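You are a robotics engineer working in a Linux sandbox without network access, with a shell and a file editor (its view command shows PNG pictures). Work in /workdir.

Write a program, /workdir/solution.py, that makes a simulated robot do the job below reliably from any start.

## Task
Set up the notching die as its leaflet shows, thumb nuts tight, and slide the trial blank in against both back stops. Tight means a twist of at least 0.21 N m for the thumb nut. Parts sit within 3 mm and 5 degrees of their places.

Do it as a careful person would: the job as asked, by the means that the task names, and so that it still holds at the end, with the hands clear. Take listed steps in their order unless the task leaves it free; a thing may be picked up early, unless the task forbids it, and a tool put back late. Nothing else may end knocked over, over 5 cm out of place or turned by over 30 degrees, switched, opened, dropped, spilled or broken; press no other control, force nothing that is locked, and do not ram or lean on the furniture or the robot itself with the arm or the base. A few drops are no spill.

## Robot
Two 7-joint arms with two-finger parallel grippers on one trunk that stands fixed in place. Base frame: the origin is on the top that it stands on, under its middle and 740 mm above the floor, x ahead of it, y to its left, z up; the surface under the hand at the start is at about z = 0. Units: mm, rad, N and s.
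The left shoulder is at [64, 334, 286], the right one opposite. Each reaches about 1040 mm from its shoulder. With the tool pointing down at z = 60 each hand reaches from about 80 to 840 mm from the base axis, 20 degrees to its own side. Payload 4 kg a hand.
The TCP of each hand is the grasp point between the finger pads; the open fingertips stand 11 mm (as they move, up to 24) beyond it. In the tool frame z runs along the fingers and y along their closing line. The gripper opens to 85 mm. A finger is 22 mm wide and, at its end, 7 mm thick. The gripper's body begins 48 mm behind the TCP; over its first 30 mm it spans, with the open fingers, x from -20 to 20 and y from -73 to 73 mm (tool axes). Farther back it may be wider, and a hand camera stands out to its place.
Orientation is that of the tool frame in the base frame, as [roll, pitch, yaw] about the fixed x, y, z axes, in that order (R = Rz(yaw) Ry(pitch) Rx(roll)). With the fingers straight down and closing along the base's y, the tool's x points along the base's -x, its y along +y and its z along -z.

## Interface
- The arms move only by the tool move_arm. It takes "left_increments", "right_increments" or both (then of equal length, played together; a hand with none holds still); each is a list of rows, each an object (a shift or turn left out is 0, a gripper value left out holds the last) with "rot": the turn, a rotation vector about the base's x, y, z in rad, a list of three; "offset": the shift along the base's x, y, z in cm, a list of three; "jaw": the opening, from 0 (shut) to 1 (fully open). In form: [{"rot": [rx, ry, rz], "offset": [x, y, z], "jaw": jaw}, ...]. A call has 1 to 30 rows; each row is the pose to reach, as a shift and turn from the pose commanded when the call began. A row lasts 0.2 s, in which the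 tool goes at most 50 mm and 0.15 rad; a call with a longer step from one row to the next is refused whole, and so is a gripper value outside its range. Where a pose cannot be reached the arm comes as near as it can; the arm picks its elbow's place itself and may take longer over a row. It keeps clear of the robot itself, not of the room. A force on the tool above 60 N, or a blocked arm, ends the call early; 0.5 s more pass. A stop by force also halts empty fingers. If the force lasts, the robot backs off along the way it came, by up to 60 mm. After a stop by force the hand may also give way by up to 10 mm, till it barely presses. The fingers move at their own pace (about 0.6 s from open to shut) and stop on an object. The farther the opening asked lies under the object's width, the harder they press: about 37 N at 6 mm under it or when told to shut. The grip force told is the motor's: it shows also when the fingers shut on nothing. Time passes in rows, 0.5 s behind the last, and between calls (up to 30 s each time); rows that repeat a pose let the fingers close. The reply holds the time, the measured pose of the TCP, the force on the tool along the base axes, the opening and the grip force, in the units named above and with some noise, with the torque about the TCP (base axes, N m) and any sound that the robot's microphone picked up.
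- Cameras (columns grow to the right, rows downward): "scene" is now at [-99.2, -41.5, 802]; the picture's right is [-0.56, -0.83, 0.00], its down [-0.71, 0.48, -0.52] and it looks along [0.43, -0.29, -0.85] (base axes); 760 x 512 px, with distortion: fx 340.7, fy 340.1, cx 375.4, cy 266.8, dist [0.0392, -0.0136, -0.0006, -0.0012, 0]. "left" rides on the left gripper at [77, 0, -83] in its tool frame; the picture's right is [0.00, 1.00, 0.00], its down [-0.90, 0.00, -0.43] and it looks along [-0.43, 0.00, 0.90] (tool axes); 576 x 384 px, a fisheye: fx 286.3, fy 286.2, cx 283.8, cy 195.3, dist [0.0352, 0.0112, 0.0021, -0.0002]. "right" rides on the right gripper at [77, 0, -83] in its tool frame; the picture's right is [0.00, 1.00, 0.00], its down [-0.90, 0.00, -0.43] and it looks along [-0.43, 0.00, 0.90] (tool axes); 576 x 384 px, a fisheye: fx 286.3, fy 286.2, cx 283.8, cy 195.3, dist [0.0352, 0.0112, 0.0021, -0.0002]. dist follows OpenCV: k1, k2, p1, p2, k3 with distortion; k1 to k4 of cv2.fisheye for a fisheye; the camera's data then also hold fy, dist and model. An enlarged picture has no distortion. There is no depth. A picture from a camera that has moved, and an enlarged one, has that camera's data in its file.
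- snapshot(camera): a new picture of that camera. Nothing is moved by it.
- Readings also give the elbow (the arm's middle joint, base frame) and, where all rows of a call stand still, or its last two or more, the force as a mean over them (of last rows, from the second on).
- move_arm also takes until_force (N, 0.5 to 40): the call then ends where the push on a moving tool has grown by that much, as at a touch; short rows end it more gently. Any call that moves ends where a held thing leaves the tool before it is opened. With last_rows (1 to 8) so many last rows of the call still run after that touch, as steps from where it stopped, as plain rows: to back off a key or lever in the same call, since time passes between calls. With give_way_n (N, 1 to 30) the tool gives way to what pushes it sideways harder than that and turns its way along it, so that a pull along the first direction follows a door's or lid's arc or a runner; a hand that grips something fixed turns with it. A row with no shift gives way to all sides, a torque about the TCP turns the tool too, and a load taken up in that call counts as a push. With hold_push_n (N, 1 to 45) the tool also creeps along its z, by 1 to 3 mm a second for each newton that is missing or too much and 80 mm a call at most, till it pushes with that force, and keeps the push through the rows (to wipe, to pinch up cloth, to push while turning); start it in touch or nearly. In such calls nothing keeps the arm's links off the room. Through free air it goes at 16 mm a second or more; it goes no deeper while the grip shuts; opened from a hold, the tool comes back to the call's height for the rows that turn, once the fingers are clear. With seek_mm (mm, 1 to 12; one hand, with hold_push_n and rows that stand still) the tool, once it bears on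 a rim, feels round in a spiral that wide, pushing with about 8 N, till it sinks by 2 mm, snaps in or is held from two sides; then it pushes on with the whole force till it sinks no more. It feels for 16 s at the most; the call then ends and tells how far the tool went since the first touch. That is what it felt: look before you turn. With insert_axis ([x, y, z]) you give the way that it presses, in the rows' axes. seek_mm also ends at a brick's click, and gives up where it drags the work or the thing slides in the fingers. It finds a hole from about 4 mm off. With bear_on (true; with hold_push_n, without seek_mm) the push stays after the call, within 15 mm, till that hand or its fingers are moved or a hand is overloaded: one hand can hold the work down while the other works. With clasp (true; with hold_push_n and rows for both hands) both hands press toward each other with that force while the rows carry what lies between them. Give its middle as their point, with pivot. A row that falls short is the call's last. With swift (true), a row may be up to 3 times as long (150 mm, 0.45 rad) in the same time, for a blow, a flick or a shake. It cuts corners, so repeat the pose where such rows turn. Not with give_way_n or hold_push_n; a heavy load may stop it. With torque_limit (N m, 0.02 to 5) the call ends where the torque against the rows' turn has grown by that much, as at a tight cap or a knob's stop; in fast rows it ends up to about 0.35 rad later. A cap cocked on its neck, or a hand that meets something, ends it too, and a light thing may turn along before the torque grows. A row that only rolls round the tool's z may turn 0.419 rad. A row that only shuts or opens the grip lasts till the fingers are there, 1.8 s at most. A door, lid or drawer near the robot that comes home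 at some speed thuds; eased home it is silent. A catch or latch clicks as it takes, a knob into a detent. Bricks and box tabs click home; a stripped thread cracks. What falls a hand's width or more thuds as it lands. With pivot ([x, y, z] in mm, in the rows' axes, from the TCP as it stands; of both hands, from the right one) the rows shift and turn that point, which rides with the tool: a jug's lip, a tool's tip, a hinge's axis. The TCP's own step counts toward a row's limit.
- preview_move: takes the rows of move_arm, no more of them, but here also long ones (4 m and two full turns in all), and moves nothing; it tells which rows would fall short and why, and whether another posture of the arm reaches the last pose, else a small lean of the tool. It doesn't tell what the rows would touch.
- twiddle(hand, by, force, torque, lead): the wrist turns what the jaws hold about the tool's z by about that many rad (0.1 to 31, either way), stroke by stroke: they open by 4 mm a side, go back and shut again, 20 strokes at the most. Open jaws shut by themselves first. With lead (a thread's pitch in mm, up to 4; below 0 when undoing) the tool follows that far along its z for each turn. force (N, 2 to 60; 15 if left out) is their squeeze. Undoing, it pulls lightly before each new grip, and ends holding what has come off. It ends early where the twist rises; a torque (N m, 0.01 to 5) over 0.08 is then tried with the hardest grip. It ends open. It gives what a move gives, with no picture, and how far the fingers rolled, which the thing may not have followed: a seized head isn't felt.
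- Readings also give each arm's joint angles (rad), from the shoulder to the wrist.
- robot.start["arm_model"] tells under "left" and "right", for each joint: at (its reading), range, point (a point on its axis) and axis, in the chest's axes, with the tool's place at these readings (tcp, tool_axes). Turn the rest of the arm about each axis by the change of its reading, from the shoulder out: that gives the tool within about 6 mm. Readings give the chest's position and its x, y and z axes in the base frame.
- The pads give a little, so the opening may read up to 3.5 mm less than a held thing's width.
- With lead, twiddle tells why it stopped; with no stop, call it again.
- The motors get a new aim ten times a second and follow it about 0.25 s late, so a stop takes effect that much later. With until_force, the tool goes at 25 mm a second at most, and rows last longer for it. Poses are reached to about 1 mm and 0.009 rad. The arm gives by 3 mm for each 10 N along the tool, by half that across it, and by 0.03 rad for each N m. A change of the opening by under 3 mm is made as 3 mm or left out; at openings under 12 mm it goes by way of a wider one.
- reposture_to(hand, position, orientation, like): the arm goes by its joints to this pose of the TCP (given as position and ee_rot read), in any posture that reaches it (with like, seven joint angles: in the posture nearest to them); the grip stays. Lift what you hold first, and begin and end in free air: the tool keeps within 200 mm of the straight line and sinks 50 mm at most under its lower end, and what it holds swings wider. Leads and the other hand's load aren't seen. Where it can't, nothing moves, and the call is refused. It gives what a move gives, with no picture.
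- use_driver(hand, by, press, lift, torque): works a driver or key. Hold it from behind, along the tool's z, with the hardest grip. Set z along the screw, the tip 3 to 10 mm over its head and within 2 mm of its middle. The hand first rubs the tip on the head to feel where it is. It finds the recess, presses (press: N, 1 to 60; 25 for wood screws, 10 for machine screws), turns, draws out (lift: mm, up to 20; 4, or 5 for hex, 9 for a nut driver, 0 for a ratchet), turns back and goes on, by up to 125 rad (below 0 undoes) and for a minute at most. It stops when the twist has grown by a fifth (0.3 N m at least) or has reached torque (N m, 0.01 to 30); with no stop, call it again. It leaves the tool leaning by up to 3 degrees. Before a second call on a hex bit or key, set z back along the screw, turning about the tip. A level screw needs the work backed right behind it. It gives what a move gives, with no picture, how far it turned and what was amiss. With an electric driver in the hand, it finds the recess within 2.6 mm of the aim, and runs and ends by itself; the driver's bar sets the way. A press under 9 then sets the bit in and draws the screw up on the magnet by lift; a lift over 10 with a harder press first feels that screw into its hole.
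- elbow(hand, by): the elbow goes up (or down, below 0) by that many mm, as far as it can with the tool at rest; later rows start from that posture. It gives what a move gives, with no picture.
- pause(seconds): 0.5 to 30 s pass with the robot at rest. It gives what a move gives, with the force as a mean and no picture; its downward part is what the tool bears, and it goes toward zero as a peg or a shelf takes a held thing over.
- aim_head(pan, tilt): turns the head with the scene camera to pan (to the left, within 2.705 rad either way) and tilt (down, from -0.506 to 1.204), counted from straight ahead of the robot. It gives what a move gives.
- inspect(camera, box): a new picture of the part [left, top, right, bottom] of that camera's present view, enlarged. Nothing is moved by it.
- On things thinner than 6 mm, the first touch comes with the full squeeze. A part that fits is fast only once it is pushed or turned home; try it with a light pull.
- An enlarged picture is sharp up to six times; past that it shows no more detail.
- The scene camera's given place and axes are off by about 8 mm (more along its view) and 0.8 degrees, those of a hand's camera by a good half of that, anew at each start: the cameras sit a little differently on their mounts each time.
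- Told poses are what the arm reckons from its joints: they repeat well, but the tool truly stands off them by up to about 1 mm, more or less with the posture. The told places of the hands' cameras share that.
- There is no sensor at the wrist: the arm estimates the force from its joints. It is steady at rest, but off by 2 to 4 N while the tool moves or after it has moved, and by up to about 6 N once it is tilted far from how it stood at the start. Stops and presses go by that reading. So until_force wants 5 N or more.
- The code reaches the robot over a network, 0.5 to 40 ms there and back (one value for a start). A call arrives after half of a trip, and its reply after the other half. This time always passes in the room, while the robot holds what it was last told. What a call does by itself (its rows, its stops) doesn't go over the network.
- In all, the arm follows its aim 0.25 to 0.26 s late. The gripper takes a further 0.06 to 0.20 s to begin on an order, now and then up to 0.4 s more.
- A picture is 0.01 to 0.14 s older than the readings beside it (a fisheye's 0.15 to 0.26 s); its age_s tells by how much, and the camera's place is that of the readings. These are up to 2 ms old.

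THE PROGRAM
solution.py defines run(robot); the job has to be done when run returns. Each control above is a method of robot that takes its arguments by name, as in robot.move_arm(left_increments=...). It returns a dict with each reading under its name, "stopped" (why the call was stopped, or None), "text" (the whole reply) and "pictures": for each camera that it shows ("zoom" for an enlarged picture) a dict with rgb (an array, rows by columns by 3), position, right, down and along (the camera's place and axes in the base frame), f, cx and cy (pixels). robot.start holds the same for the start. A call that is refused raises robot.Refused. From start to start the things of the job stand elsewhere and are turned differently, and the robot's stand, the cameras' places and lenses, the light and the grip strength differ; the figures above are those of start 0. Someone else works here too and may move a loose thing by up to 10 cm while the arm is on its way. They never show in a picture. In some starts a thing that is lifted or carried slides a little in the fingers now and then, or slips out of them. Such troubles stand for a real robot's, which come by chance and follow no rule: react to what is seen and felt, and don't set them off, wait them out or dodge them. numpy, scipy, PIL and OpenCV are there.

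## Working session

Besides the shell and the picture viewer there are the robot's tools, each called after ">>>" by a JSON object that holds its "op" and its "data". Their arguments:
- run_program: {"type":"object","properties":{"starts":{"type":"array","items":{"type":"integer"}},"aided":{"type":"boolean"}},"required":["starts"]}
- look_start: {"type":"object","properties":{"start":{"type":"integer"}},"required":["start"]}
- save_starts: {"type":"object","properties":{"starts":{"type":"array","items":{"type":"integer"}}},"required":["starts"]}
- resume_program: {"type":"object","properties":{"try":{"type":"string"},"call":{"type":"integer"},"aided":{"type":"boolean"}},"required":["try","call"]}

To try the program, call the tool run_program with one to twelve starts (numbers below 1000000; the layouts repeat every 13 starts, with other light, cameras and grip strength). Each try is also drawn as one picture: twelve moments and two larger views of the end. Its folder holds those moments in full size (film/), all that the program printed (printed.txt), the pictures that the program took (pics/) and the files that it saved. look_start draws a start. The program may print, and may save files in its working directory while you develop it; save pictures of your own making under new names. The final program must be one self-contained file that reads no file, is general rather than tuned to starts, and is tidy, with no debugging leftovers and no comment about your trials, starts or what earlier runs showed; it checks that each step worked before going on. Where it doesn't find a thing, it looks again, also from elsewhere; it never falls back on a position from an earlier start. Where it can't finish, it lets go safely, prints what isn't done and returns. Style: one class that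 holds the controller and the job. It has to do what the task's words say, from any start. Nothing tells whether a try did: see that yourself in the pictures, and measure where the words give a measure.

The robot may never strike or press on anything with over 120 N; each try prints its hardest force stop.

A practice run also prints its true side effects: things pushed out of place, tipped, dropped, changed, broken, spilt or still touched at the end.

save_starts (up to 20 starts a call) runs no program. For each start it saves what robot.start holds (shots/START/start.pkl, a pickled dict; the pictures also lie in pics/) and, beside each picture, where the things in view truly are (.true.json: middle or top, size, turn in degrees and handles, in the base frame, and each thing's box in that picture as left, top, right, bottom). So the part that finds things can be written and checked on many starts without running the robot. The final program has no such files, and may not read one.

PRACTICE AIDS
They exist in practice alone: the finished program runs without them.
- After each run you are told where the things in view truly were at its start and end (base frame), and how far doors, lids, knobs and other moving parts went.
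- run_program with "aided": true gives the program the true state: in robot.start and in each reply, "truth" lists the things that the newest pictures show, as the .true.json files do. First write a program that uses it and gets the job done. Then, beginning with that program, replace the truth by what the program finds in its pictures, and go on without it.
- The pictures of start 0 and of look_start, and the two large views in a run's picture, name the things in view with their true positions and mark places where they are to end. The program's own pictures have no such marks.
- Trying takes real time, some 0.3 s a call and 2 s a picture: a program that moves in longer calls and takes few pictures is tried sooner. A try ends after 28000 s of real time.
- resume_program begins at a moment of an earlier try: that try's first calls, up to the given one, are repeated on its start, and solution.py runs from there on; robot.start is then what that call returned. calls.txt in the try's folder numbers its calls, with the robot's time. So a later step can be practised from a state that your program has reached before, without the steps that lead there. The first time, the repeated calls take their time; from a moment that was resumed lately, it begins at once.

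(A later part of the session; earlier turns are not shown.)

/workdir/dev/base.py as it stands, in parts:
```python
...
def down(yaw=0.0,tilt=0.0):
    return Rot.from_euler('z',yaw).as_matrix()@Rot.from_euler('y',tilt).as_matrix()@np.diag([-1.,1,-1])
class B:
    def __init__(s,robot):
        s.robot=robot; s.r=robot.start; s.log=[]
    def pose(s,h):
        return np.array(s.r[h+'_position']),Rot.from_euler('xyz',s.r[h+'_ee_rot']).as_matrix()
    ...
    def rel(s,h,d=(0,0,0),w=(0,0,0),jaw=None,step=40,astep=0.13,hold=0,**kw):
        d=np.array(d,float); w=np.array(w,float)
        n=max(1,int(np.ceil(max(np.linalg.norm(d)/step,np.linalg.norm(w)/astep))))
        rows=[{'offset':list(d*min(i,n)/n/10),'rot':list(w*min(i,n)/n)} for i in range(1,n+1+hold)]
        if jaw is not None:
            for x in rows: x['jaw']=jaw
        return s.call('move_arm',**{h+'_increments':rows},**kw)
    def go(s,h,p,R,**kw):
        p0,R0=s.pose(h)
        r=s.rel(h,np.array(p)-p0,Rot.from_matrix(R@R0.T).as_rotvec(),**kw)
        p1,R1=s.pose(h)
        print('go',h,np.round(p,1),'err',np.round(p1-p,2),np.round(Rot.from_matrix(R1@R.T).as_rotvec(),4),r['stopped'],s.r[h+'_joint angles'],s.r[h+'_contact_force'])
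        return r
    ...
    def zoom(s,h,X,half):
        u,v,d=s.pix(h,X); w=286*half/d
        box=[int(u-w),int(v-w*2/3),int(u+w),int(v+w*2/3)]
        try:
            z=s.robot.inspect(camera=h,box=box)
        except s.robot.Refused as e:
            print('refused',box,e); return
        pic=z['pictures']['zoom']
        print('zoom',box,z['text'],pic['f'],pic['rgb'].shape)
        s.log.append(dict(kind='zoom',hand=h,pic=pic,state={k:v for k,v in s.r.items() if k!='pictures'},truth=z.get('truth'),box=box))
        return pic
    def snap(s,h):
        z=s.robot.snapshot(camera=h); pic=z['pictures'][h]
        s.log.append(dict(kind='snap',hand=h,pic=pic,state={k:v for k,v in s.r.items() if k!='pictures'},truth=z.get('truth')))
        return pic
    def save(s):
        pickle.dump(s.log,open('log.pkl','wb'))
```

>>> {"op": "run_program", "data": {"starts": [1], "aided": true}}

```text
start 1: the program ran to its end; ended at 53 s after 49 calls; force stops 0; side effects: none; picture: runs/004_start1/film.png
truly, at the start (base frame, mm): die insert middle [159.0, 205.0, 7.0], turned -98.0 degrees; die insert middle [292.0, 548.0, 7.0], turned 17.0 degrees; die insert middle [442.0, -167.0, 7.0], turned 43.0 degrees; die insert middle [430.0, 4.0, 7.0], turned 39.0 degrees; back stop middle [173.0, -43.0, 15.0], turned 85.0 degrees; side gauge middle [566.0, 535.0, 4.0], turned 167.0 degrees; stripper bar middle [423.0, 421.0, 5.0], turned 32.0 degrees; back stop middle [149.0, -210.0, 15.0], turned -100.0 degrees; side gauge middle [89.0, -142.0, 4.0], turned 74.0 degrees; stripper bar middle [182.0, 56.0, 5.0], turned 25.0 degrees; trial blank middle [253.0, 426.0, 40.0], turned -98.0 degrees; thumb nut middle [329.0, -45.0, 8.0], turned 106.0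 degrees; thumb nut middle [276.0, -72.0, 8.0], turned 81.0 degrees; die leaflet middle [603.0, 149.0, 133.0], turned -87.0 degrees; stop holder middle [291.0, -165.0, 9.0], turned -90.0 degrees; blank stand middle [268.0, 423.0, 20.0], turned -98.0 degrees
truly, at the end (base frame, mm): die insert middle [159.0, 205.0, 7.0], turned -98.0 degrees; die insert middle [292.0, 548.0, 7.0], turned 17.0 degrees; die insert middle [442.0, -167.0, 7.0], turned 43.0 degrees; die insert middle [430.0, 4.0, 7.0], turned 39.0 degrees; back stop middle [173.0, -43.0, 15.0], turned 85.0 degrees; side gauge middle [566.0, 535.0, 4.0], turned 167.0 degrees; stripper bar middle [423.0, 421.0, 5.0], turned 32.0 degrees; back stop middle [149.0, -210.0, 15.0], turned -100.0 degrees; side gauge middle [89.0, -142.0, 4.0], turned 74.0 degrees; stripper bar middle [182.0, 56.0, 5.0], turned 25.0 degrees; trial blank middle [253.0, 426.0, 40.0], turned -98.0 degrees; thumb nut middle [329.0, -45.0, 8.0], turned 106.0 degrees; thumb nut middle [276.0, -72.0, 8.0], turned 81.0 degrees; stop holder middle [291.0, -165.0, 9.0], turned -90.0 degrees; blank stand middle [268.0, 423.0, 20.0], turned -98.0 degrees; clamp washer middle [301.0, 628.0, 15.0], turned -90.0 degrees
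30] err [0.  0.  0.6] [-0.0039  0.0068  0.0004] None [1.499, 0.091, 0.948, 2.068, -0.094, 1.026, -0.546] [-1.2, -2.8, 0.5]
refused [76, -43, 494, 235] -43 is not a number from 0 to 384
go left [350 170 230] err [ 0.2 -0.4  0.2] [-0.0033  0.0025  0.0014] None [1.196, 0.175, 0.815, 1.984, -0.152, 1.042, 0.846] [-1.0, -0.2, -0.3]
go left [350 170 230] err [0.  0.4 0.1] [-0.0024 -0.0071 -0.0076] None [1.201, 0.166, 0.813, 1.993, -0.141, 1.031, 0.843] [-0.9, -0.1, -0.3]
refused [88, -4, 498, 269] -4 is not a number from 0 to 384
go left [350 150 250] err [ 0.2 -0.2 -0.3] [-0.0062  0.      0.0084] None [1.592, 0.291, 1.318, 1.925, -0.314, 1.157, -1.105] [-0.3, -0.1, -0.2]
go left [350 150 250] err [-0.7  0.3  0.1] [-0.0036  0.002  -0.0046] None [1.609, 0.787, 1.876, 1.927, -0.745, 1.529, -2.712] [-2.0, -0.7, -0.2]
go left [380 400 250] err [0.3 0.5 0.4] [ 0.0006 -0.004  -0.0006] None [0.958, 0.511, 1.698, 1.963, -0.532, 1.288, -2.222] [-1.7, -0.6, 0.9]
go right [252.  56. 160.] err [-0.6  0.  -0.1] [-0.0006  0.     -0.0006] None [1.23, 0.454, 0.173, 1.791, -0.096, 0.908, 2.126] [1.0, 1.3, 0.6]
refused [163, -3, 404, 156] -3 is not a number from 0 to 384
go right [229. 205. 160.] err [-0.2 -0.1 -0.8] [-0.0016  0.     -0.0006] None [1.351, 0.717, 0.164, 1.299, -0.119, 1.136, 1.963] [0.2, 0.1, -0.8]
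zoom [223, 35, 344, 116] 4.25 times; it has an f, cx and cy of its own 1217.4 (576, 576, 3)
go right [346. -72. 160.] err [ 0.1 -0.6  0.5] [0.0036 0.002  0.0016] None [0.881, 0.363, 0.204, 1.941, -0.101, 0.845, 2.52] [0.8, 2.3, 0.1]
zoom [223, 35, 344, 116] 4.25 times; it has an f, cx and cy of its own 1217.4 (576, 576, 3)
go right [243. -43. 160.] err [0.2 0.2 0.1] [ 0.0006 -0.002   0.0016] None [1.107, 0.278, 0.131, 2.072, -0.049, 0.794, 2.197] [-0.2, 1.5, 0.2]
zoom [220, 33, 346, 117] 4.07 times; it has an f, cx and cy of its own 1164.7 (576, 576, 3)
go right [ 200. -142.  160.] err [ 0.2 -0.1  0. ] [ 0.0006 -0.002   0.0016] None [1.044, 0.061, 0.126, 2.361, -0.01, 0.717, 2.232] [-0.5, 1.1, -0.2]
refused [129, -78, 438, 127] -78 is not a number from 0 to 384
go left [493. 421. 160.] err [-0.6 -0.4 -0.8] [0.0036 0.     0.0006] None [0.553, 0.784, 1.29, 1.778, -0.803, 1.223, -2.175] [-1.6, -0.4, 0.3]
refused [139, -19, 428, 172] -19 is not a number from 0 to 384
go left [323. 426. 250.] err [ 0.9 -0.3  0.5] [-0.0016  0.004   0.0006] None [1.051, 0.436, 1.883, 2.077, -0.436, 1.243, -2.129] [0.2, -1.2, -0.8]
refused [138, -23, 430, 171] -23 is not a number from 0 to 384
```

```bash
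cd /workdir; ls runs/004_start1 runs/004_start1/pics | tr '\n' ' '; head -22 runs/004_start1/printed.txt
cat > dev/mont.py <<'E'
import sys
from PIL import Image, ImageDraw
out=sys.argv[1]; cols=int(sys.argv[2]); sc=float(sys.argv[3]); fs=sys.argv[4:]
ims=[Image.open(f).convert('RGB') for f in fs]
ims=[i.resize((int(i.width*sc),int(i.height*sc)),Image.LANCZOS) for i in ims]
w=max(i.width for i in ims); h=max(i.height for i in ims)
W=Image.new('RGB',(w*cols,h*((len(ims)+cols-1)//cols)))
for k,i in enumerate(ims):
    ImageDraw.Draw(i).text((3,3),fs[k].split('/')[-1],fill=(255,0,255))
    W.paste(i,((k%cols)*w,(k//cols)*h))
W.save(out)
E
python3 dev/mont.py dev/m.png 3 0.9 $(ls runs/004_start1/pics/0*_{left,right}.png | grep -v 000_ | head -9);python3 dev/mont.py dev/m2.png 3 0.9 runs/004_start1/pics/0*_zoom.png
```

```text
runs/004_start1: calls.txt film film.png log.pkl pics printed.txt solution.py  runs/004_start1/pics: 000_left.json 000_left.png 000_right.json 000_right.png 000_scene.json 000_scene.png 005_left.json 005_left.png 006_zoom.json 006_zoom.png 009_left.json 009_left.png 013_left.json 013_left.png 017_left.json 017_left.png 020_left.json 020_left.png 024_left.json 024_left.png 031_right.json 031_right.png 033_right.json 033_right.png 035_zoom.json 035_zoom.png 037_right.json 037_right.png 038_zoom.json 038_zoom.png 040_right.json 040_right.png 041_zoom.json 041_zoom.png 044_right.json 044_right.png 046_left.json 046_left.png 048_left.json 048_left.png go right [ 330 -330  300] err [-0.7  0.2  0.4] [ 0.0016 -0.     -0.0006] None [0.684, -0.11, 0.623, 1.969, 0.065, 1.264, 3.06] [0.7, 1.7, -0.9]
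go left [350 150 250] err [-0.2 -0.5  0. ] [ 0.0004 -0.     -0.0006] None [1.655, 0.653, 1.759, 1.925, -0.649, 1.401, -2.862] [0.1, 0.1, 0.0]
go left [350 150 250] err [-0.1 -0.2  0. ] [ 0.0004 -0.     -0.0006] None [1.646, 0.677, 1.78, 1.925, -0.668, 1.424, -2.834] [0.1, -0.1, -0.6]
zoom [95, 19, 472, 270] 1.16 times; it has an f, cx and cy of its own 331.4 (576, 576, 3)
go left [380 150 200] err [ 0.1  0.7 -0.2] [ 0.0004 -0.     -0.0006] None [1.485, 0.745, 1.618, 1.953, -0.773, 1.325, -2.759] [-0.9, -0.4, 0.2]
go left [380 150 200] err [ 0.  -0.1 -0.1] [ 0.0004 -0.     -0.0006] None [1.487, 0.747, 1.618, 1.951, -0.775, 1.325, -2.761] [-0.8, -0.2, 0.1]
refused [50, -29, 517, 281] -29 is not a number from 0 to 384
go left [350 130 220] err [0.7 0.1 0.6] [-0.0033  0.0058  0.0004] None [1.595, 0.459, 1.396, 1.951, -0.503, 1.161, -1.943] [-0.5, -0.3, 0.3]
go left [350 130 220] err [-0.4 -0.1 -0.3] [-0.0032 -0.0029  0.0004] None [1.611, 0.457, 1.405, 1.962, -0.501, 1.145, -1.948] [0.3, -0.3, -0.1]
refused [78, -8, 505, 275] -8 is not a number from 0 to 384
go left [330 130 220] err [-0.3  0.3  0.8] [-0.0006 -0.0046  0.0024] None [1.531, 0.257, 1.098, 2.002, -0.262, 1.033, -1.054] [-1.2, -1.0, -1.1]
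go left [330 130 220] err [-0.2 -0.9 -0.5] [ 0.0009 -0.0033  0.0034] None [1.527, 0.26, 1.094, 2.002, -0.267, 1.031, -1.054] [-1.3, -0.6, -1.1]
refused [66, -20, 496, 266] -20 is not a number from 0 to 384
go left [300 150 230] err [ 0.5  0.8 -0.7] [ 0.0057 -0.0018 -0.0016] None [1.506, 0.093, 0.948, 2.072, -0.082, 1.019, -0.559] [-1.4, -2.8, -0.2]
go left [300 150 230] err [0.  0.  0.6] [-0.0039  0.0068  0.0004] None [1.499, 0.091, 0.948, 2.068, -0.094, 1.026, -0.546] [-1.2, -2.8, 0.5]
refused [76, -43, 494, 235] -43 is not a number from 0 to 384
go left [350 170 230] err [ 0.2 -0.4  0.2] [-0.0033  0.0025  0.0014] None [1.196, 0.175, 0.815, 1.984, -0.152, 1.042, 0.846] [-1.0, -0.2, -0.3]
go left [350 170 230] err [0.  0.4 0.1] [-0.0024 -0.0071 -0.0076] None [1.201, 0.166, 0.813, 1.993, -0.141, 1.031, 0.843] [-0.9, -0.1, -0.3]
refused [88, -4, 498, 269] -4 is not a number from 0 to 384
go left [350 150 250] err [ 0.2 -0.2 -0.3] [-0.0062  0.      0.0084] None [1.592, 0.291, 1.318, 1.925, -0.314, 1.157, -1.105] [-0.3, -0.1, -0.2]
go left [350 150 250] err [-0.7  0.3  0.1] [-0.0036  0.002  -0.0046] None [1.609, 0.787, 1.876, 1.927, -0.745, 1.529, -2.712] [-2.0, -0.7, -0.2]
go left [380 400 250] err [0.3 0.5 0.4] [ 0.0006 -0.004  -0.0006] None [0.958, 0.511, 1.698, 1.963, -0.532, 1.288, -2.222] [-1.7, -0.6, 0.9]
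```

View /workdir/dev/m.png

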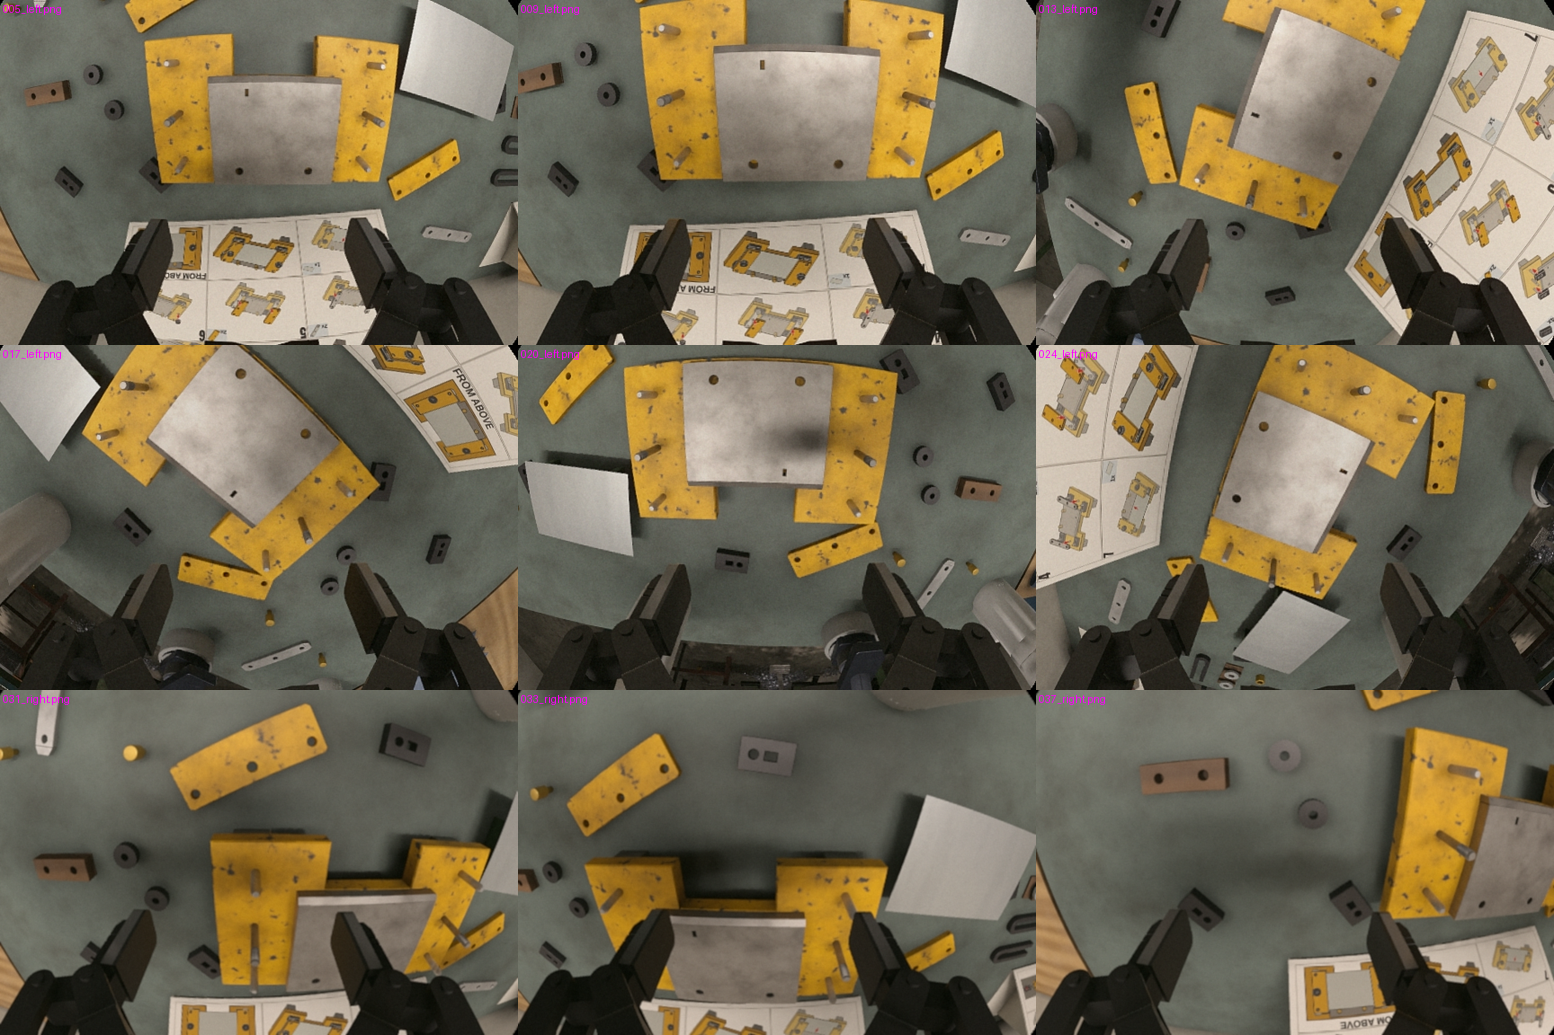

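View /workdir/dev/m2.png

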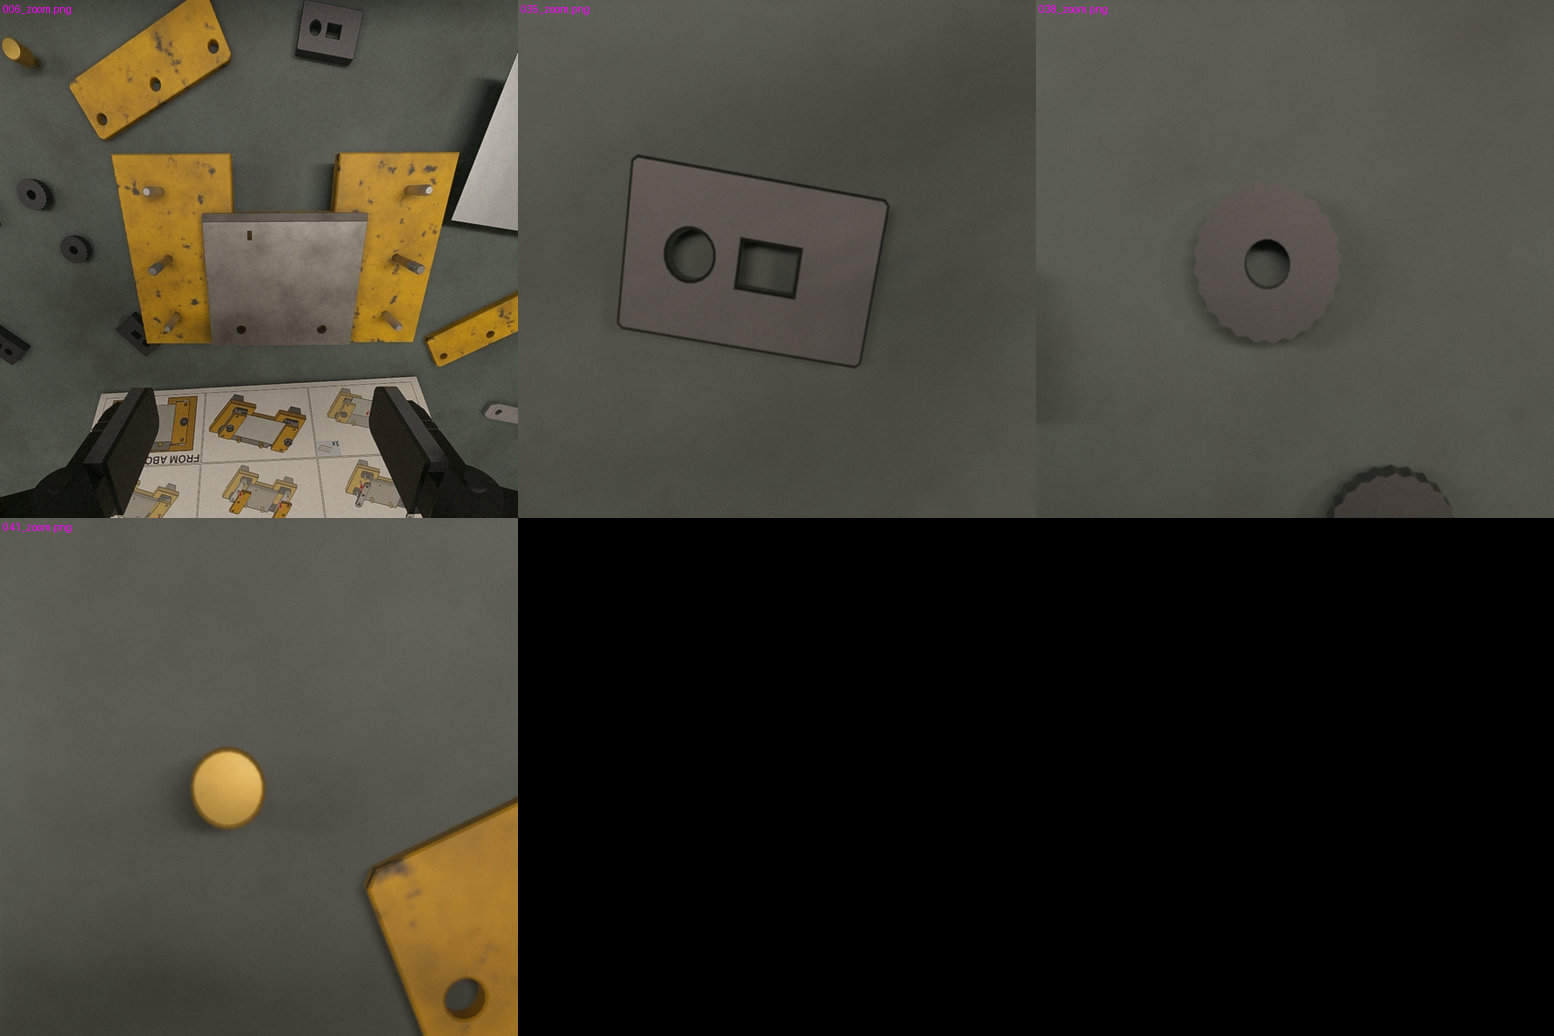

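```bash
cd /workdir; python3 - <<'E'
import re
s=open('dev/base.py').read()
s=s.replace("box=[int(u-w),int(v-w*2/3),int(u+w),int(v+w*2/3)]","h2=min(w*2/3,v,384-v); w=min(w,u,576-u); box=[int(u-w),int(v-h2),int(u+w),int(v+h2)]")
s=s.replace("        print('go',h","        if s.verbose: print('go',h").replace("s.log=[]","s.log=[]; s.verbose=False")
s=s.replace("        print('zoom',box,z['text'],pic['f'],pic['rgb'].shape)\n","")
s=s.replace("box=box))","box=box,X=X))")
open('dev/base.py','w').write(s)
E
cat > dev/e2.py <<'E'
def run(robot):
    b=B(robot)
    b.go('right',[330,-330,300],down())
    C=np.array([350,150,55.])
    for yaw,tilt,p in [(0,0,[330,150,230]),(0,-0.6,[260,150,150]),(-1.57,0,[350,190,230]),(-1.57,-0.6,[350,290,150]),(-3.1,0,[370,150,230]),(-4.7,0,[350,110,230])]:
        b.go('left',[350,150,250],b.pose('left')[1])
        b.go('left',[350,150,250],down(yaw,tilt))
        b.go('left',p,down(yaw,tilt),hold=3)
        b.snap('left')
        b.zoom('left',C,160)
        b.zoom('left',C+[0,105,0],90)
        b.zoom('left',C+[0,-105,0],90)
    b.go('left',[350,150,250],down(-2.2),hold=2)
    b.go('left',[350,150,250],down(0),hold=2)
    for X,half in [([423,421,5],100),([566,535,4],110),([253,426,40],140),([182,56,5],100),([159,205,7],45),([276,-72,8],35),([173,-43,15],35),([291,-165,9],60)]:
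        X=np.array(X,float)
        h='left' if X[1]>400 else 'right'
        if X[1]==56: b.go('left',[380,400,250],down())
        for tilt,dx in ((0,10),(-0.45,-40)):
            p=np.array([max(X[0]+dx,150),X[1],140. if half>50 else 90])
            if X[1]==426: p[2]=200
            b.go(h,p,down(0,tilt),hold=3)
            b.zoom(h,X,half)
    b.go('right',[400,-100,250],down())
    # look back at the trunk and at the other hand
    b.go('right',[400,-100,250],down(3.1))
    b.go('right',[350,-100,300],down(3.1,-0.9))
    b.snap('right')
    b.zoom('right',[0,0,200],400)
    b.zoom('right',[0,0,50],200)
    b.go('right',[400,-100,250],down(1.57))
    b.go('right',[380,50,250],down(1.57,-1.1))
    b.zoom('right',[380,400,330],170)
    b.rel('left',jaw=0.0,hold=5)
    b.zoom('right',[380,400,330],170)
    b.go('left',[380,400,250],down(-1.57))
    b.zoom('right',[380,400,330],170)
    b.zoom('right',[380,400,280],90)
    b.rel('left',jaw=0.45,hold=5)
    b.zoom('right',[380,400,280],90)
    b.rel('left',jaw=1,hold=5)
    b.zoom('right',[380,400,280],90)
    b.save()
E
cat dev/base.py dev/e2.py > solution.py
```

```text
(no output)
```

>>> {"op": "run_program", "data": {"starts": [1]}}

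```text
start 1: the program ran to its end; ended at 108 s after 96 calls; force stops 0; side effects: none; picture: runs/005_start1/film.png
truly, at the start (base frame, mm): die insert middle [159.0, 205.0, 7.0], turned -98.0 degrees; die insert middle [292.0, 548.0, 7.0], turned 17.0 degrees; die insert middle [442.0, -167.0, 7.0], turned 43.0 degrees; die insert middle [430.0, 4.0, 7.0], turned 39.0 degrees; back stop middle [173.0, -43.0, 15.0], turned 85.0 degrees; side gauge middle [566.0, 535.0, 4.0], turned 167.0 degrees; stripper bar middle [423.0, 421.0, 5.0], turned 32.0 degrees; back stop middle [149.0, -210.0, 15.0], turned -100.0 degrees; side gauge middle [89.0, -142.0, 4.0], turned 74.0 degrees; stripper bar middle [182.0, 56.0, 5.0], turned 25.0 degrees; trial blank middle [253.0, 426.0, 40.0], turned -98.0 degrees; thumb nut middle [329.0, -45.0, 8.0], turned 106.0 degrees; thumb nut middle [276.0, -72.0, 8.0], turned 81.0 degrees; die leaflet middle [603.0, 149.0, 133.0], turned -87.0 degrees; stop holder middle [291.0, -165.0, 9.0], turned -90.0 degrees; blank stand middle [268.0, 423.0, 20.0], turned -98.0 degrees
truly, at the end (base frame, mm): die insert middle [159.0, 205.0, 7.0], turned -98.0 degrees; die insert middle [292.0, 548.0, 7.0], turned 17.0 degrees; die insert middle [442.0, -167.0, 7.0], turned 43.0 degrees; die insert middle [430.0, 4.0, 7.0], turned 39.0 degrees; back stop middle [173.0, -43.0, 15.0], turned 85.0 degrees; side gauge middle [566.0, 535.0, 4.0], turned 167.0 degrees; stripper bar middle [423.0, 421.0, 5.0], turned 32.0 degrees; back stop middle [149.0, -210.0, 15.0], turned -100.0 degrees; side gauge middle [89.0, -142.0, 4.0], turned 74.0 degrees; stripper bar middle [182.0, 56.0, 5.0], turned 25.0 degrees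; trial blank middle [253.0, 426.0, 40.0], turned -98.0 degrees; thumb nut middle [329.0, -45.0, 8.0], turned 106.0 degrees; thumb nut middle [276.0, -72.0, 8.0], turned 81.0 degrees; blank stand middle [268.0, 423.0, 20.0], turned -98.0 degrees; die leaflet middle [603.0, 149.0, 133.0], turned -87.0 degrees; stop holder middle [291.0, -165.0, 9.0], turned -90.0 degrees
refused [601, 247, 576, 384] 601 is not a number from 0 to 576
```

```bash
cd /workdir; Z=($(ls runs/005_start1/pics/*zoom.png)); echo ${#Z[@]}; python3 dev/mont.py dev/m.png 3 0.9 ${Z[@]:0:6};python3 dev/mont.py dev/m2.png 4 0.7 ${Z[@]:18:16}; python3 dev/mont.py dev/m3.png 4 0.7 ${Z[@]:34}
```

```text
41
```

View /workdir/dev/m.png

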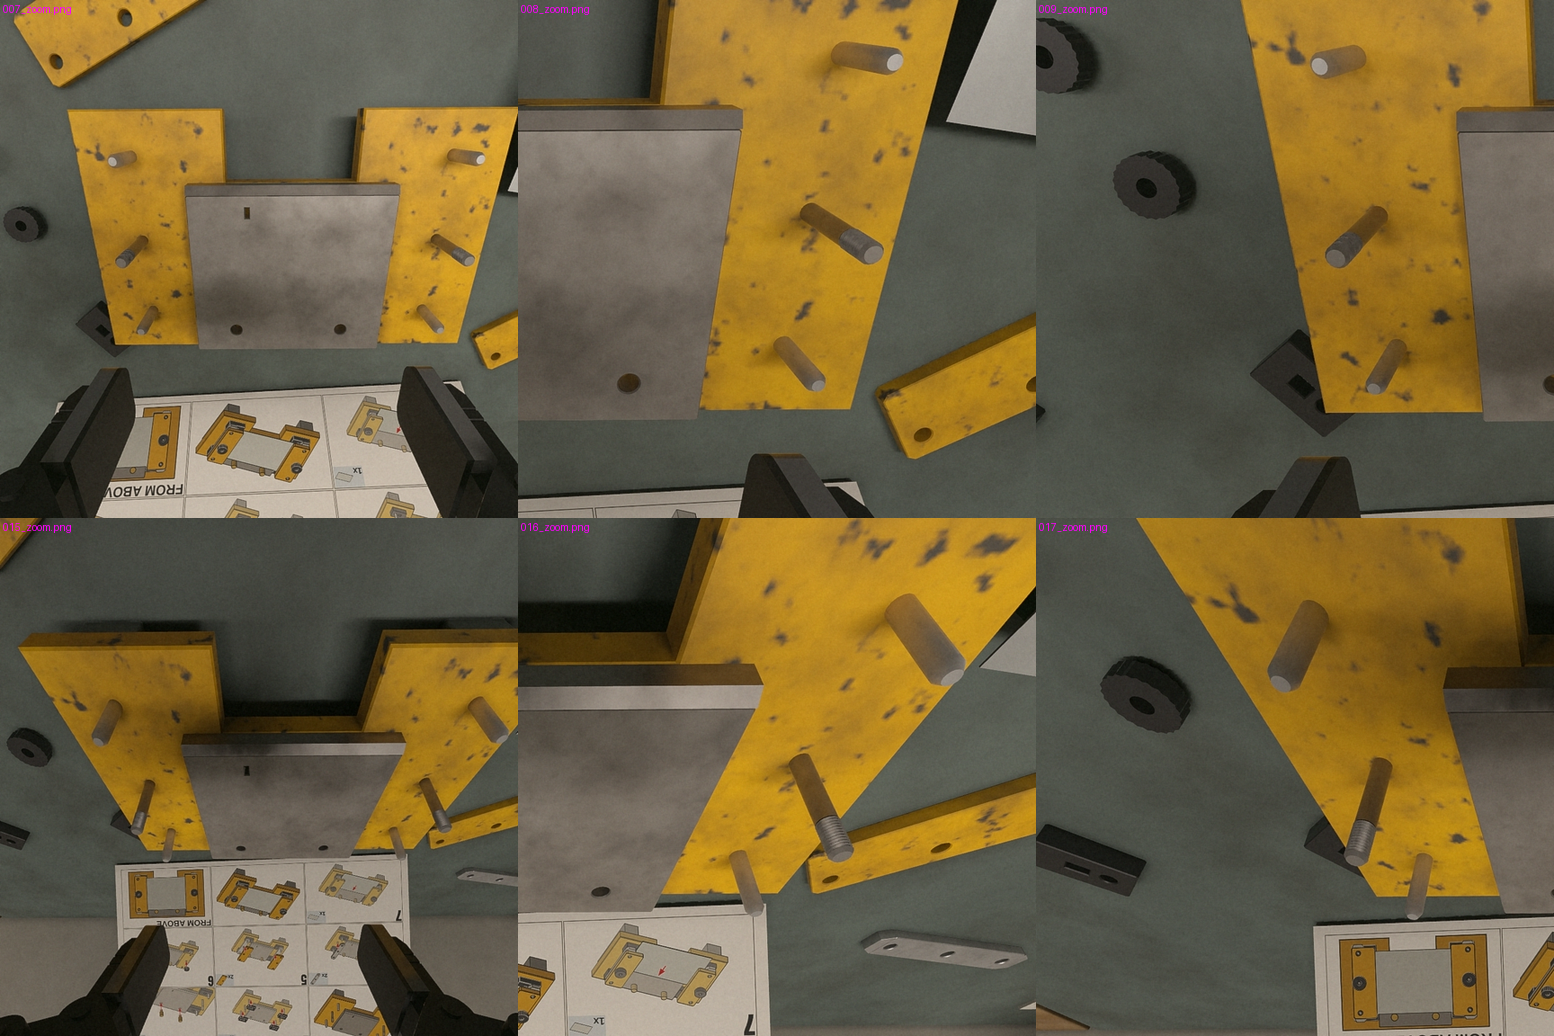

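View /workdir/dev/m2.png

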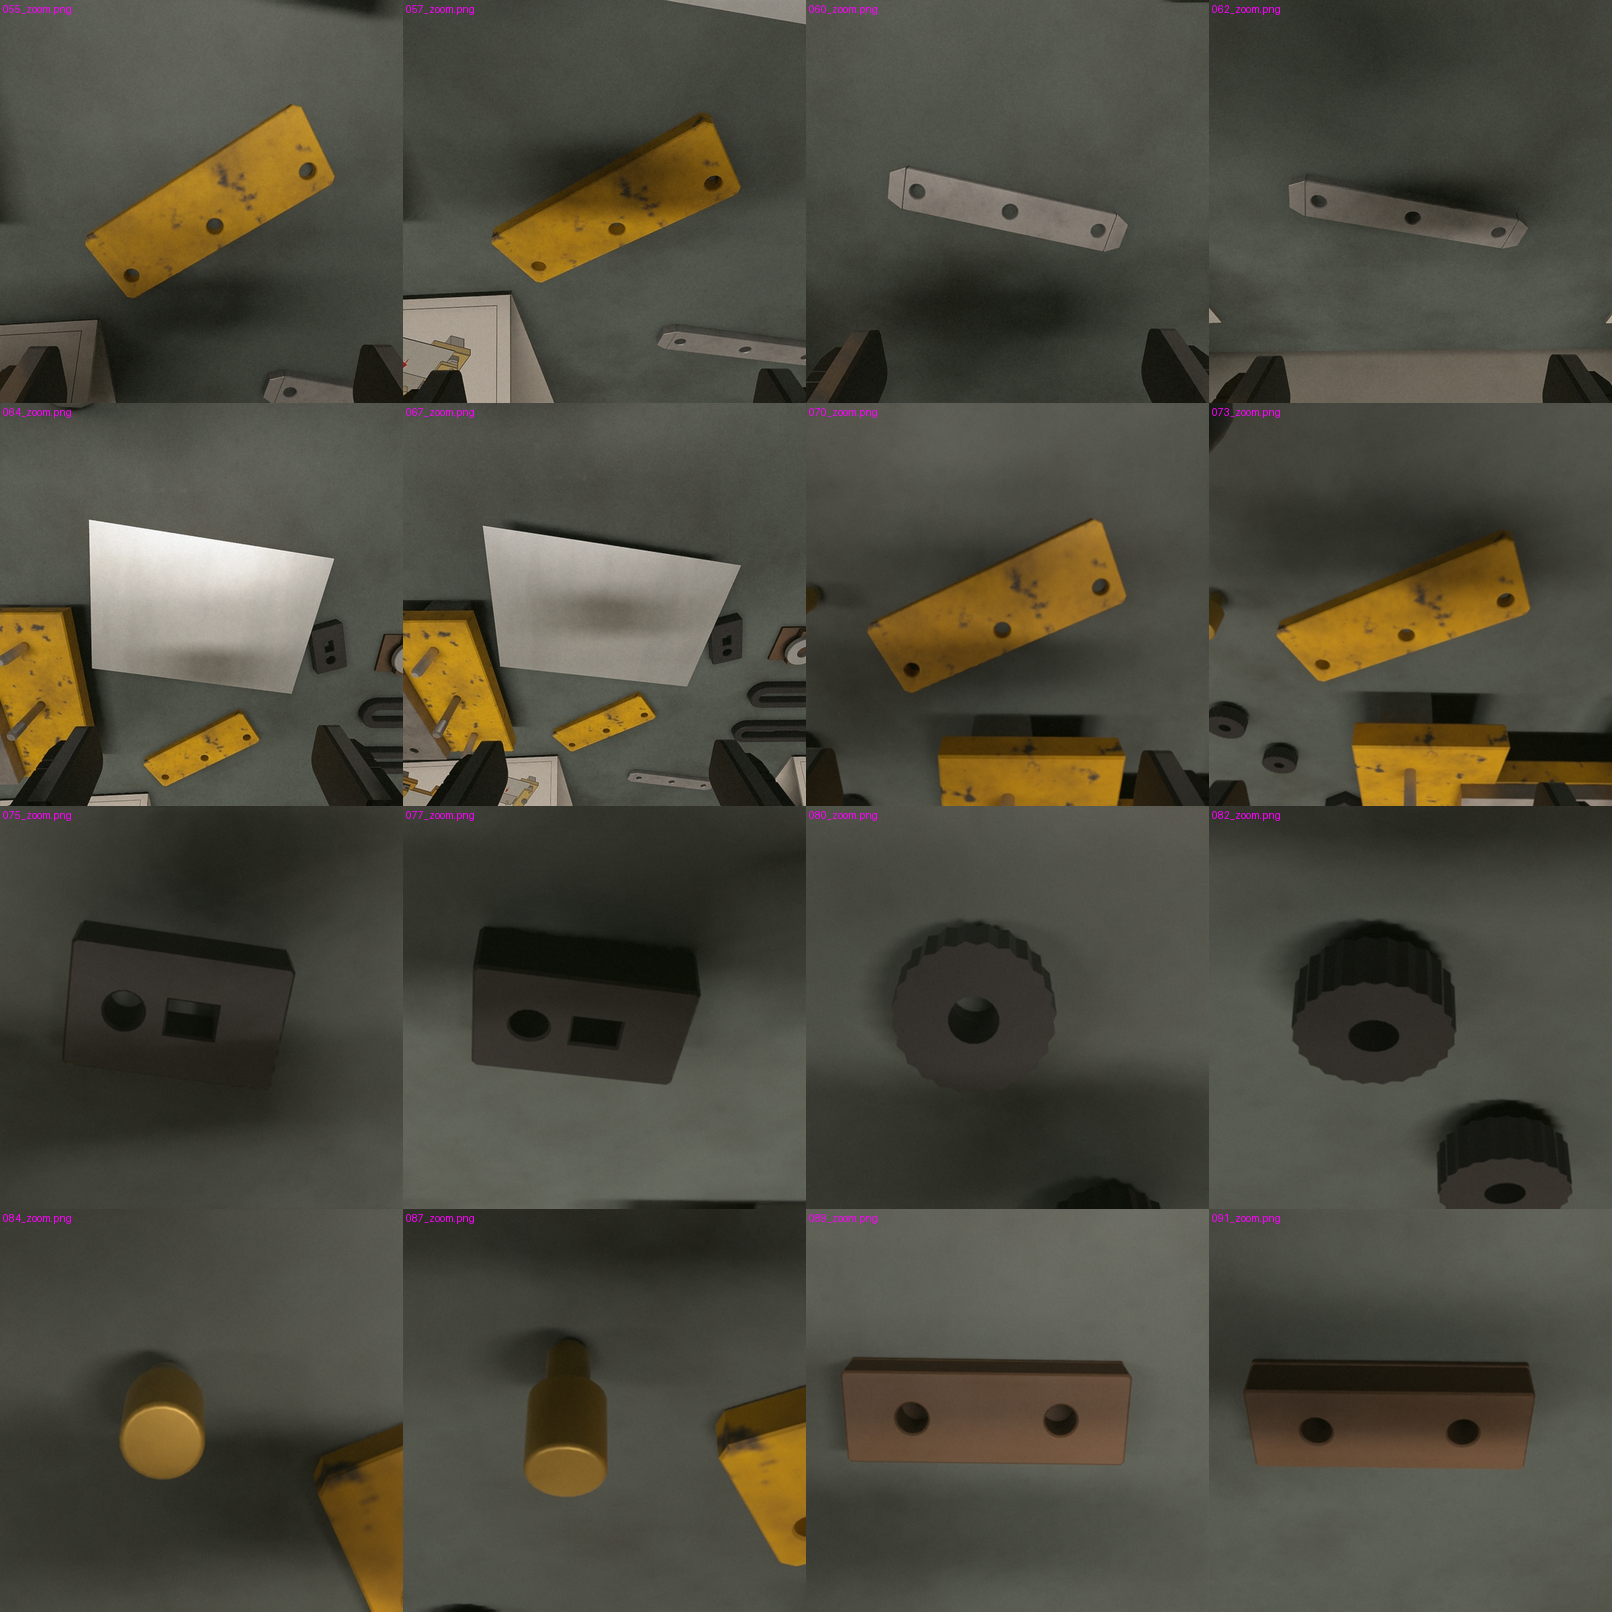

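View /workdir/dev/m3.png

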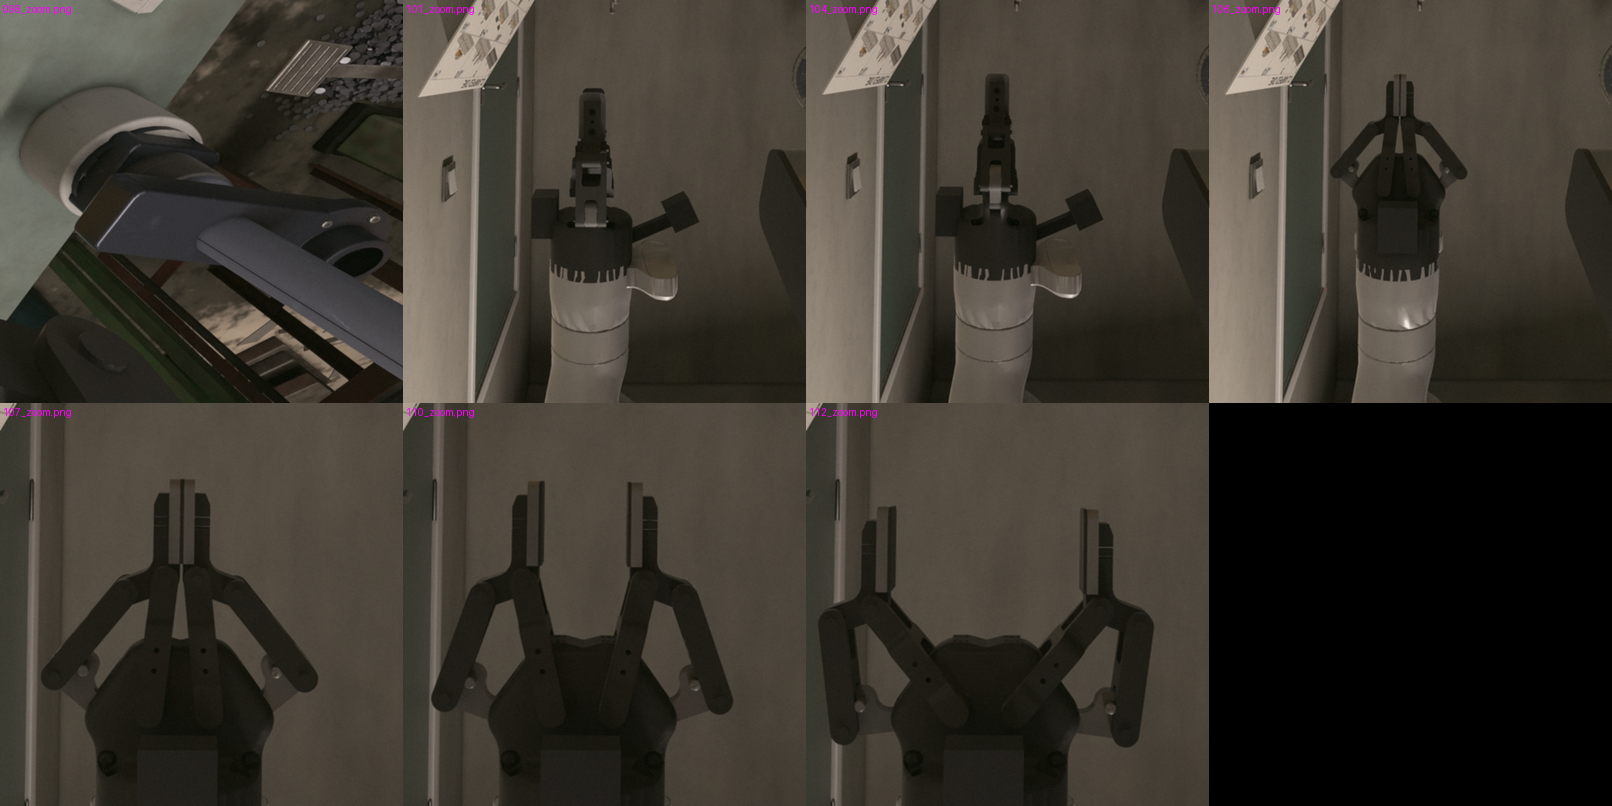

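```bash
cd /workdir; cat > dev/vis0.py <<'E'
import numpy as np, pickle, cv2
from scipy.spatial.transform import Rotation as Rot
from scipy.ndimage import map_coordinates, gaussian_filter
from scipy.optimize import least_squares
def camof(e,m=np.zeros(6)):
    p=e['pic']; h=e['hand']
    R=np.stack([p['right'],p['down'],p['along']],1); C=np.array(p['position'])
    u,_,vt=np.linalg.svd(R); R=u@vt
    if h!='scene':
        T=Rot.from_euler('xyz',e['state'][h+'_ee_rot']).as_matrix()
        C=C+T@m[:3]; R=T@Rot.from_rotvec(m[3:]).as_matrix()@T.T@R
    return dict(C=C,R=R,f=p['f'],cx=p['cx'],cy=p['cy'])
def proj(c,X):
    d=(X-c['C'])@c['R']
    return np.stack([c['cx']+c['f']*d[...,0]/d[...,2],c['cy']+c['f']*d[...,1]/d[...,2]],-1)
def ray(c,uv):
    d=c['R']@np.array([(uv[0]-c['cx'])/c['f'],(uv[1]-c['cy'])/c['f'],1]); return d/np.linalg.norm(d)
def tri(cs,uvs):
    A=np.zeros((3,3)); b=np.zeros(3)
    for c,uv in zip(cs,uvs):
        d=ray(c,uv); M=np.eye(3)-np.outer(d,d); A+=M; b+=M@c['C']
    return np.linalg.solve(A,b)
E
cat > dev/t1.py <<'E'
import sys; sys.path.insert(0,'dev')
from vis0 import *
L=[e for e in pickle.load(open('runs/005_start1/log.pkl','rb')) if e['kind']=='zoom']
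a=[(68,110),(220,109),(363,108),(115,344),(459,343),(186,196),(398,195),(199,348),(377,349),(236,329),(340,328),(113,163),(121,262),(140,332),(480,159),(468,261),(439,329),(247,213),(186,184)]
b=[(20,647),(214,644),(388,643),(137,851),(430,850),(182,757),(404,755),(207,858),(360,857),(241,848),(323,848),(99,740),(137,829),(167,860),(503,737),(446,828),(401,855),(247,770),(181,743)]
for p,q in zip(a,b):
    print(np.round(tri([camof(L[0]),camof(L[3])],[np.array(p)/.9,(np.array(q)-[0,518])/.9]),1))
print({k:v for k,v in L[0]['pic'].items() if k!='rgb'})
for s in range(4):
    d=pickle.load(open(f'shots/{s}/start.pkl','rb'))
    for h in ('left','right'):
        p=d['pictures'][h]; T=Rot.from_euler('xyz',d[h+'_ee_rot']).as_matrix()
        print(s,h,np.round(T.T@(p['position']-d[h+'_position']),1),np.round(T.T@p['along'],4),p['f'],p['cx'],p['cy'],p['dist'],p['rgb'].shape)
    p=d['pictures']['scene']; print(p['f'],p['cx'],p['cy'],p['dist'],p['rgb'].shape)
E
python3 dev/t1.py
```

```text
[245.8  29.1  47.3]
[245.1 126.4  45.9]
[244.4 215.7  46.8]
[414.9  27.7  52.7]
[411.3 318.6  54.4]
[295.7 102.1  65.1]
[294.8 241.3  64.5]
[413.6  99.8  62.1]
[414.5 249.   60.5]
[396.9 132.5  61.6]
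[395.2 212.1  62.8]
[274.4  64.5  80.5]
[331.   65.2  94.1]
[388.3  66.   81.5]
[271.7 278.5  82.1]
[329.9 279.6  93.9]
[389.  281.3  75.3]
[307.3 142.2  62.5]
[288.8 102.3  61. ]
{'position': array([253.8, 151.1, 312.6]), 'right': array([-1.2e-03,  1.0e+00, -4.0e-04]), 'down': array([0.9029, 0.0013, 0.43  ]), 'along': array([ 4.300e-01,  1.000e-04, -9.029e-01]), 'f': 413.3, 'cx': 289.5, 'cy': 335.1, 'age_s': 0.176}
0 left [ 76.6   0.7 -82.4] [-0.4302 -0.0012  0.9027] 286.3 283.8 195.3 [ 0.0352  0.0112  0.0021 -0.0002] (384, 576, 3)
0 right [ 77.1  -0.5 -83. ] [-0.4306 -0.0018  0.9025] 286.3 283.8 195.3 [ 0.0352  0.0112  0.0021 -0.0002] (384, 576, 3)
340.7 375.4 266.8 [ 0.0392 -0.0136 -0.0006 -0.0012  0.    ] (512, 760, 3)
1 left [ 76.4   0.6 -82.7] [-4.307e-01  2.000e-04  9.025e-01] 286.3 283.8 195.3 [ 0.0352  0.0112  0.0021 -0.0002] (384, 576, 3)
1 right [ 77.2  -0.4 -83.1] [-4.298e-01  4.000e-04  9.029e-01] 286.3 283.8 195.3 [ 0.0352  0.0112  0.0021 -0.0002] (384, 576, 3)
382.1 375.4 266.8 [ 0.0392 -0.0136 -0.0006 -0.0012  0.    ] (512, 760, 3)
2 left [ 77.7   0.1 -82.9] [-0.4316 -0.0019  0.9021] 286.3 283.8 195.3 [ 0.0352  0.0112  0.0021 -0.0002] (384, 576, 3)
2 right [ 76.2   0.2 -83.2] [-0.4321 -0.0012  0.9019] 286.3 283.8 195.3 [ 0.0352  0.0112  0.0021 -0.0002] (384, 576, 3)
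313.1 375.4 266.8 [ 0.0392 -0.0136 -0.0006 -0.0012  0.    ] (512, 760, 3)
3 left [ 76.4  -0.6 -82.7] [-4.307e-01 -4.000e-04  9.025e-01] 286.3 283.8 195.3 [ 0.0352  0.0112  0.0021 -0.0002] (384, 576, 3)
3 right [ 77.3   0.5 -83.1] [-4.303e-01 -5.000e-04  9.027e-01] 286.3 283.8 195.3 [ 0.0352  0.0112  0.0021 -0.0002] (384, 576, 3)
351.1 375.4 266.8 [ 0.0392 -0.0136 -0.0006 -0.0012  0.    ] (512, 760, 3)
```

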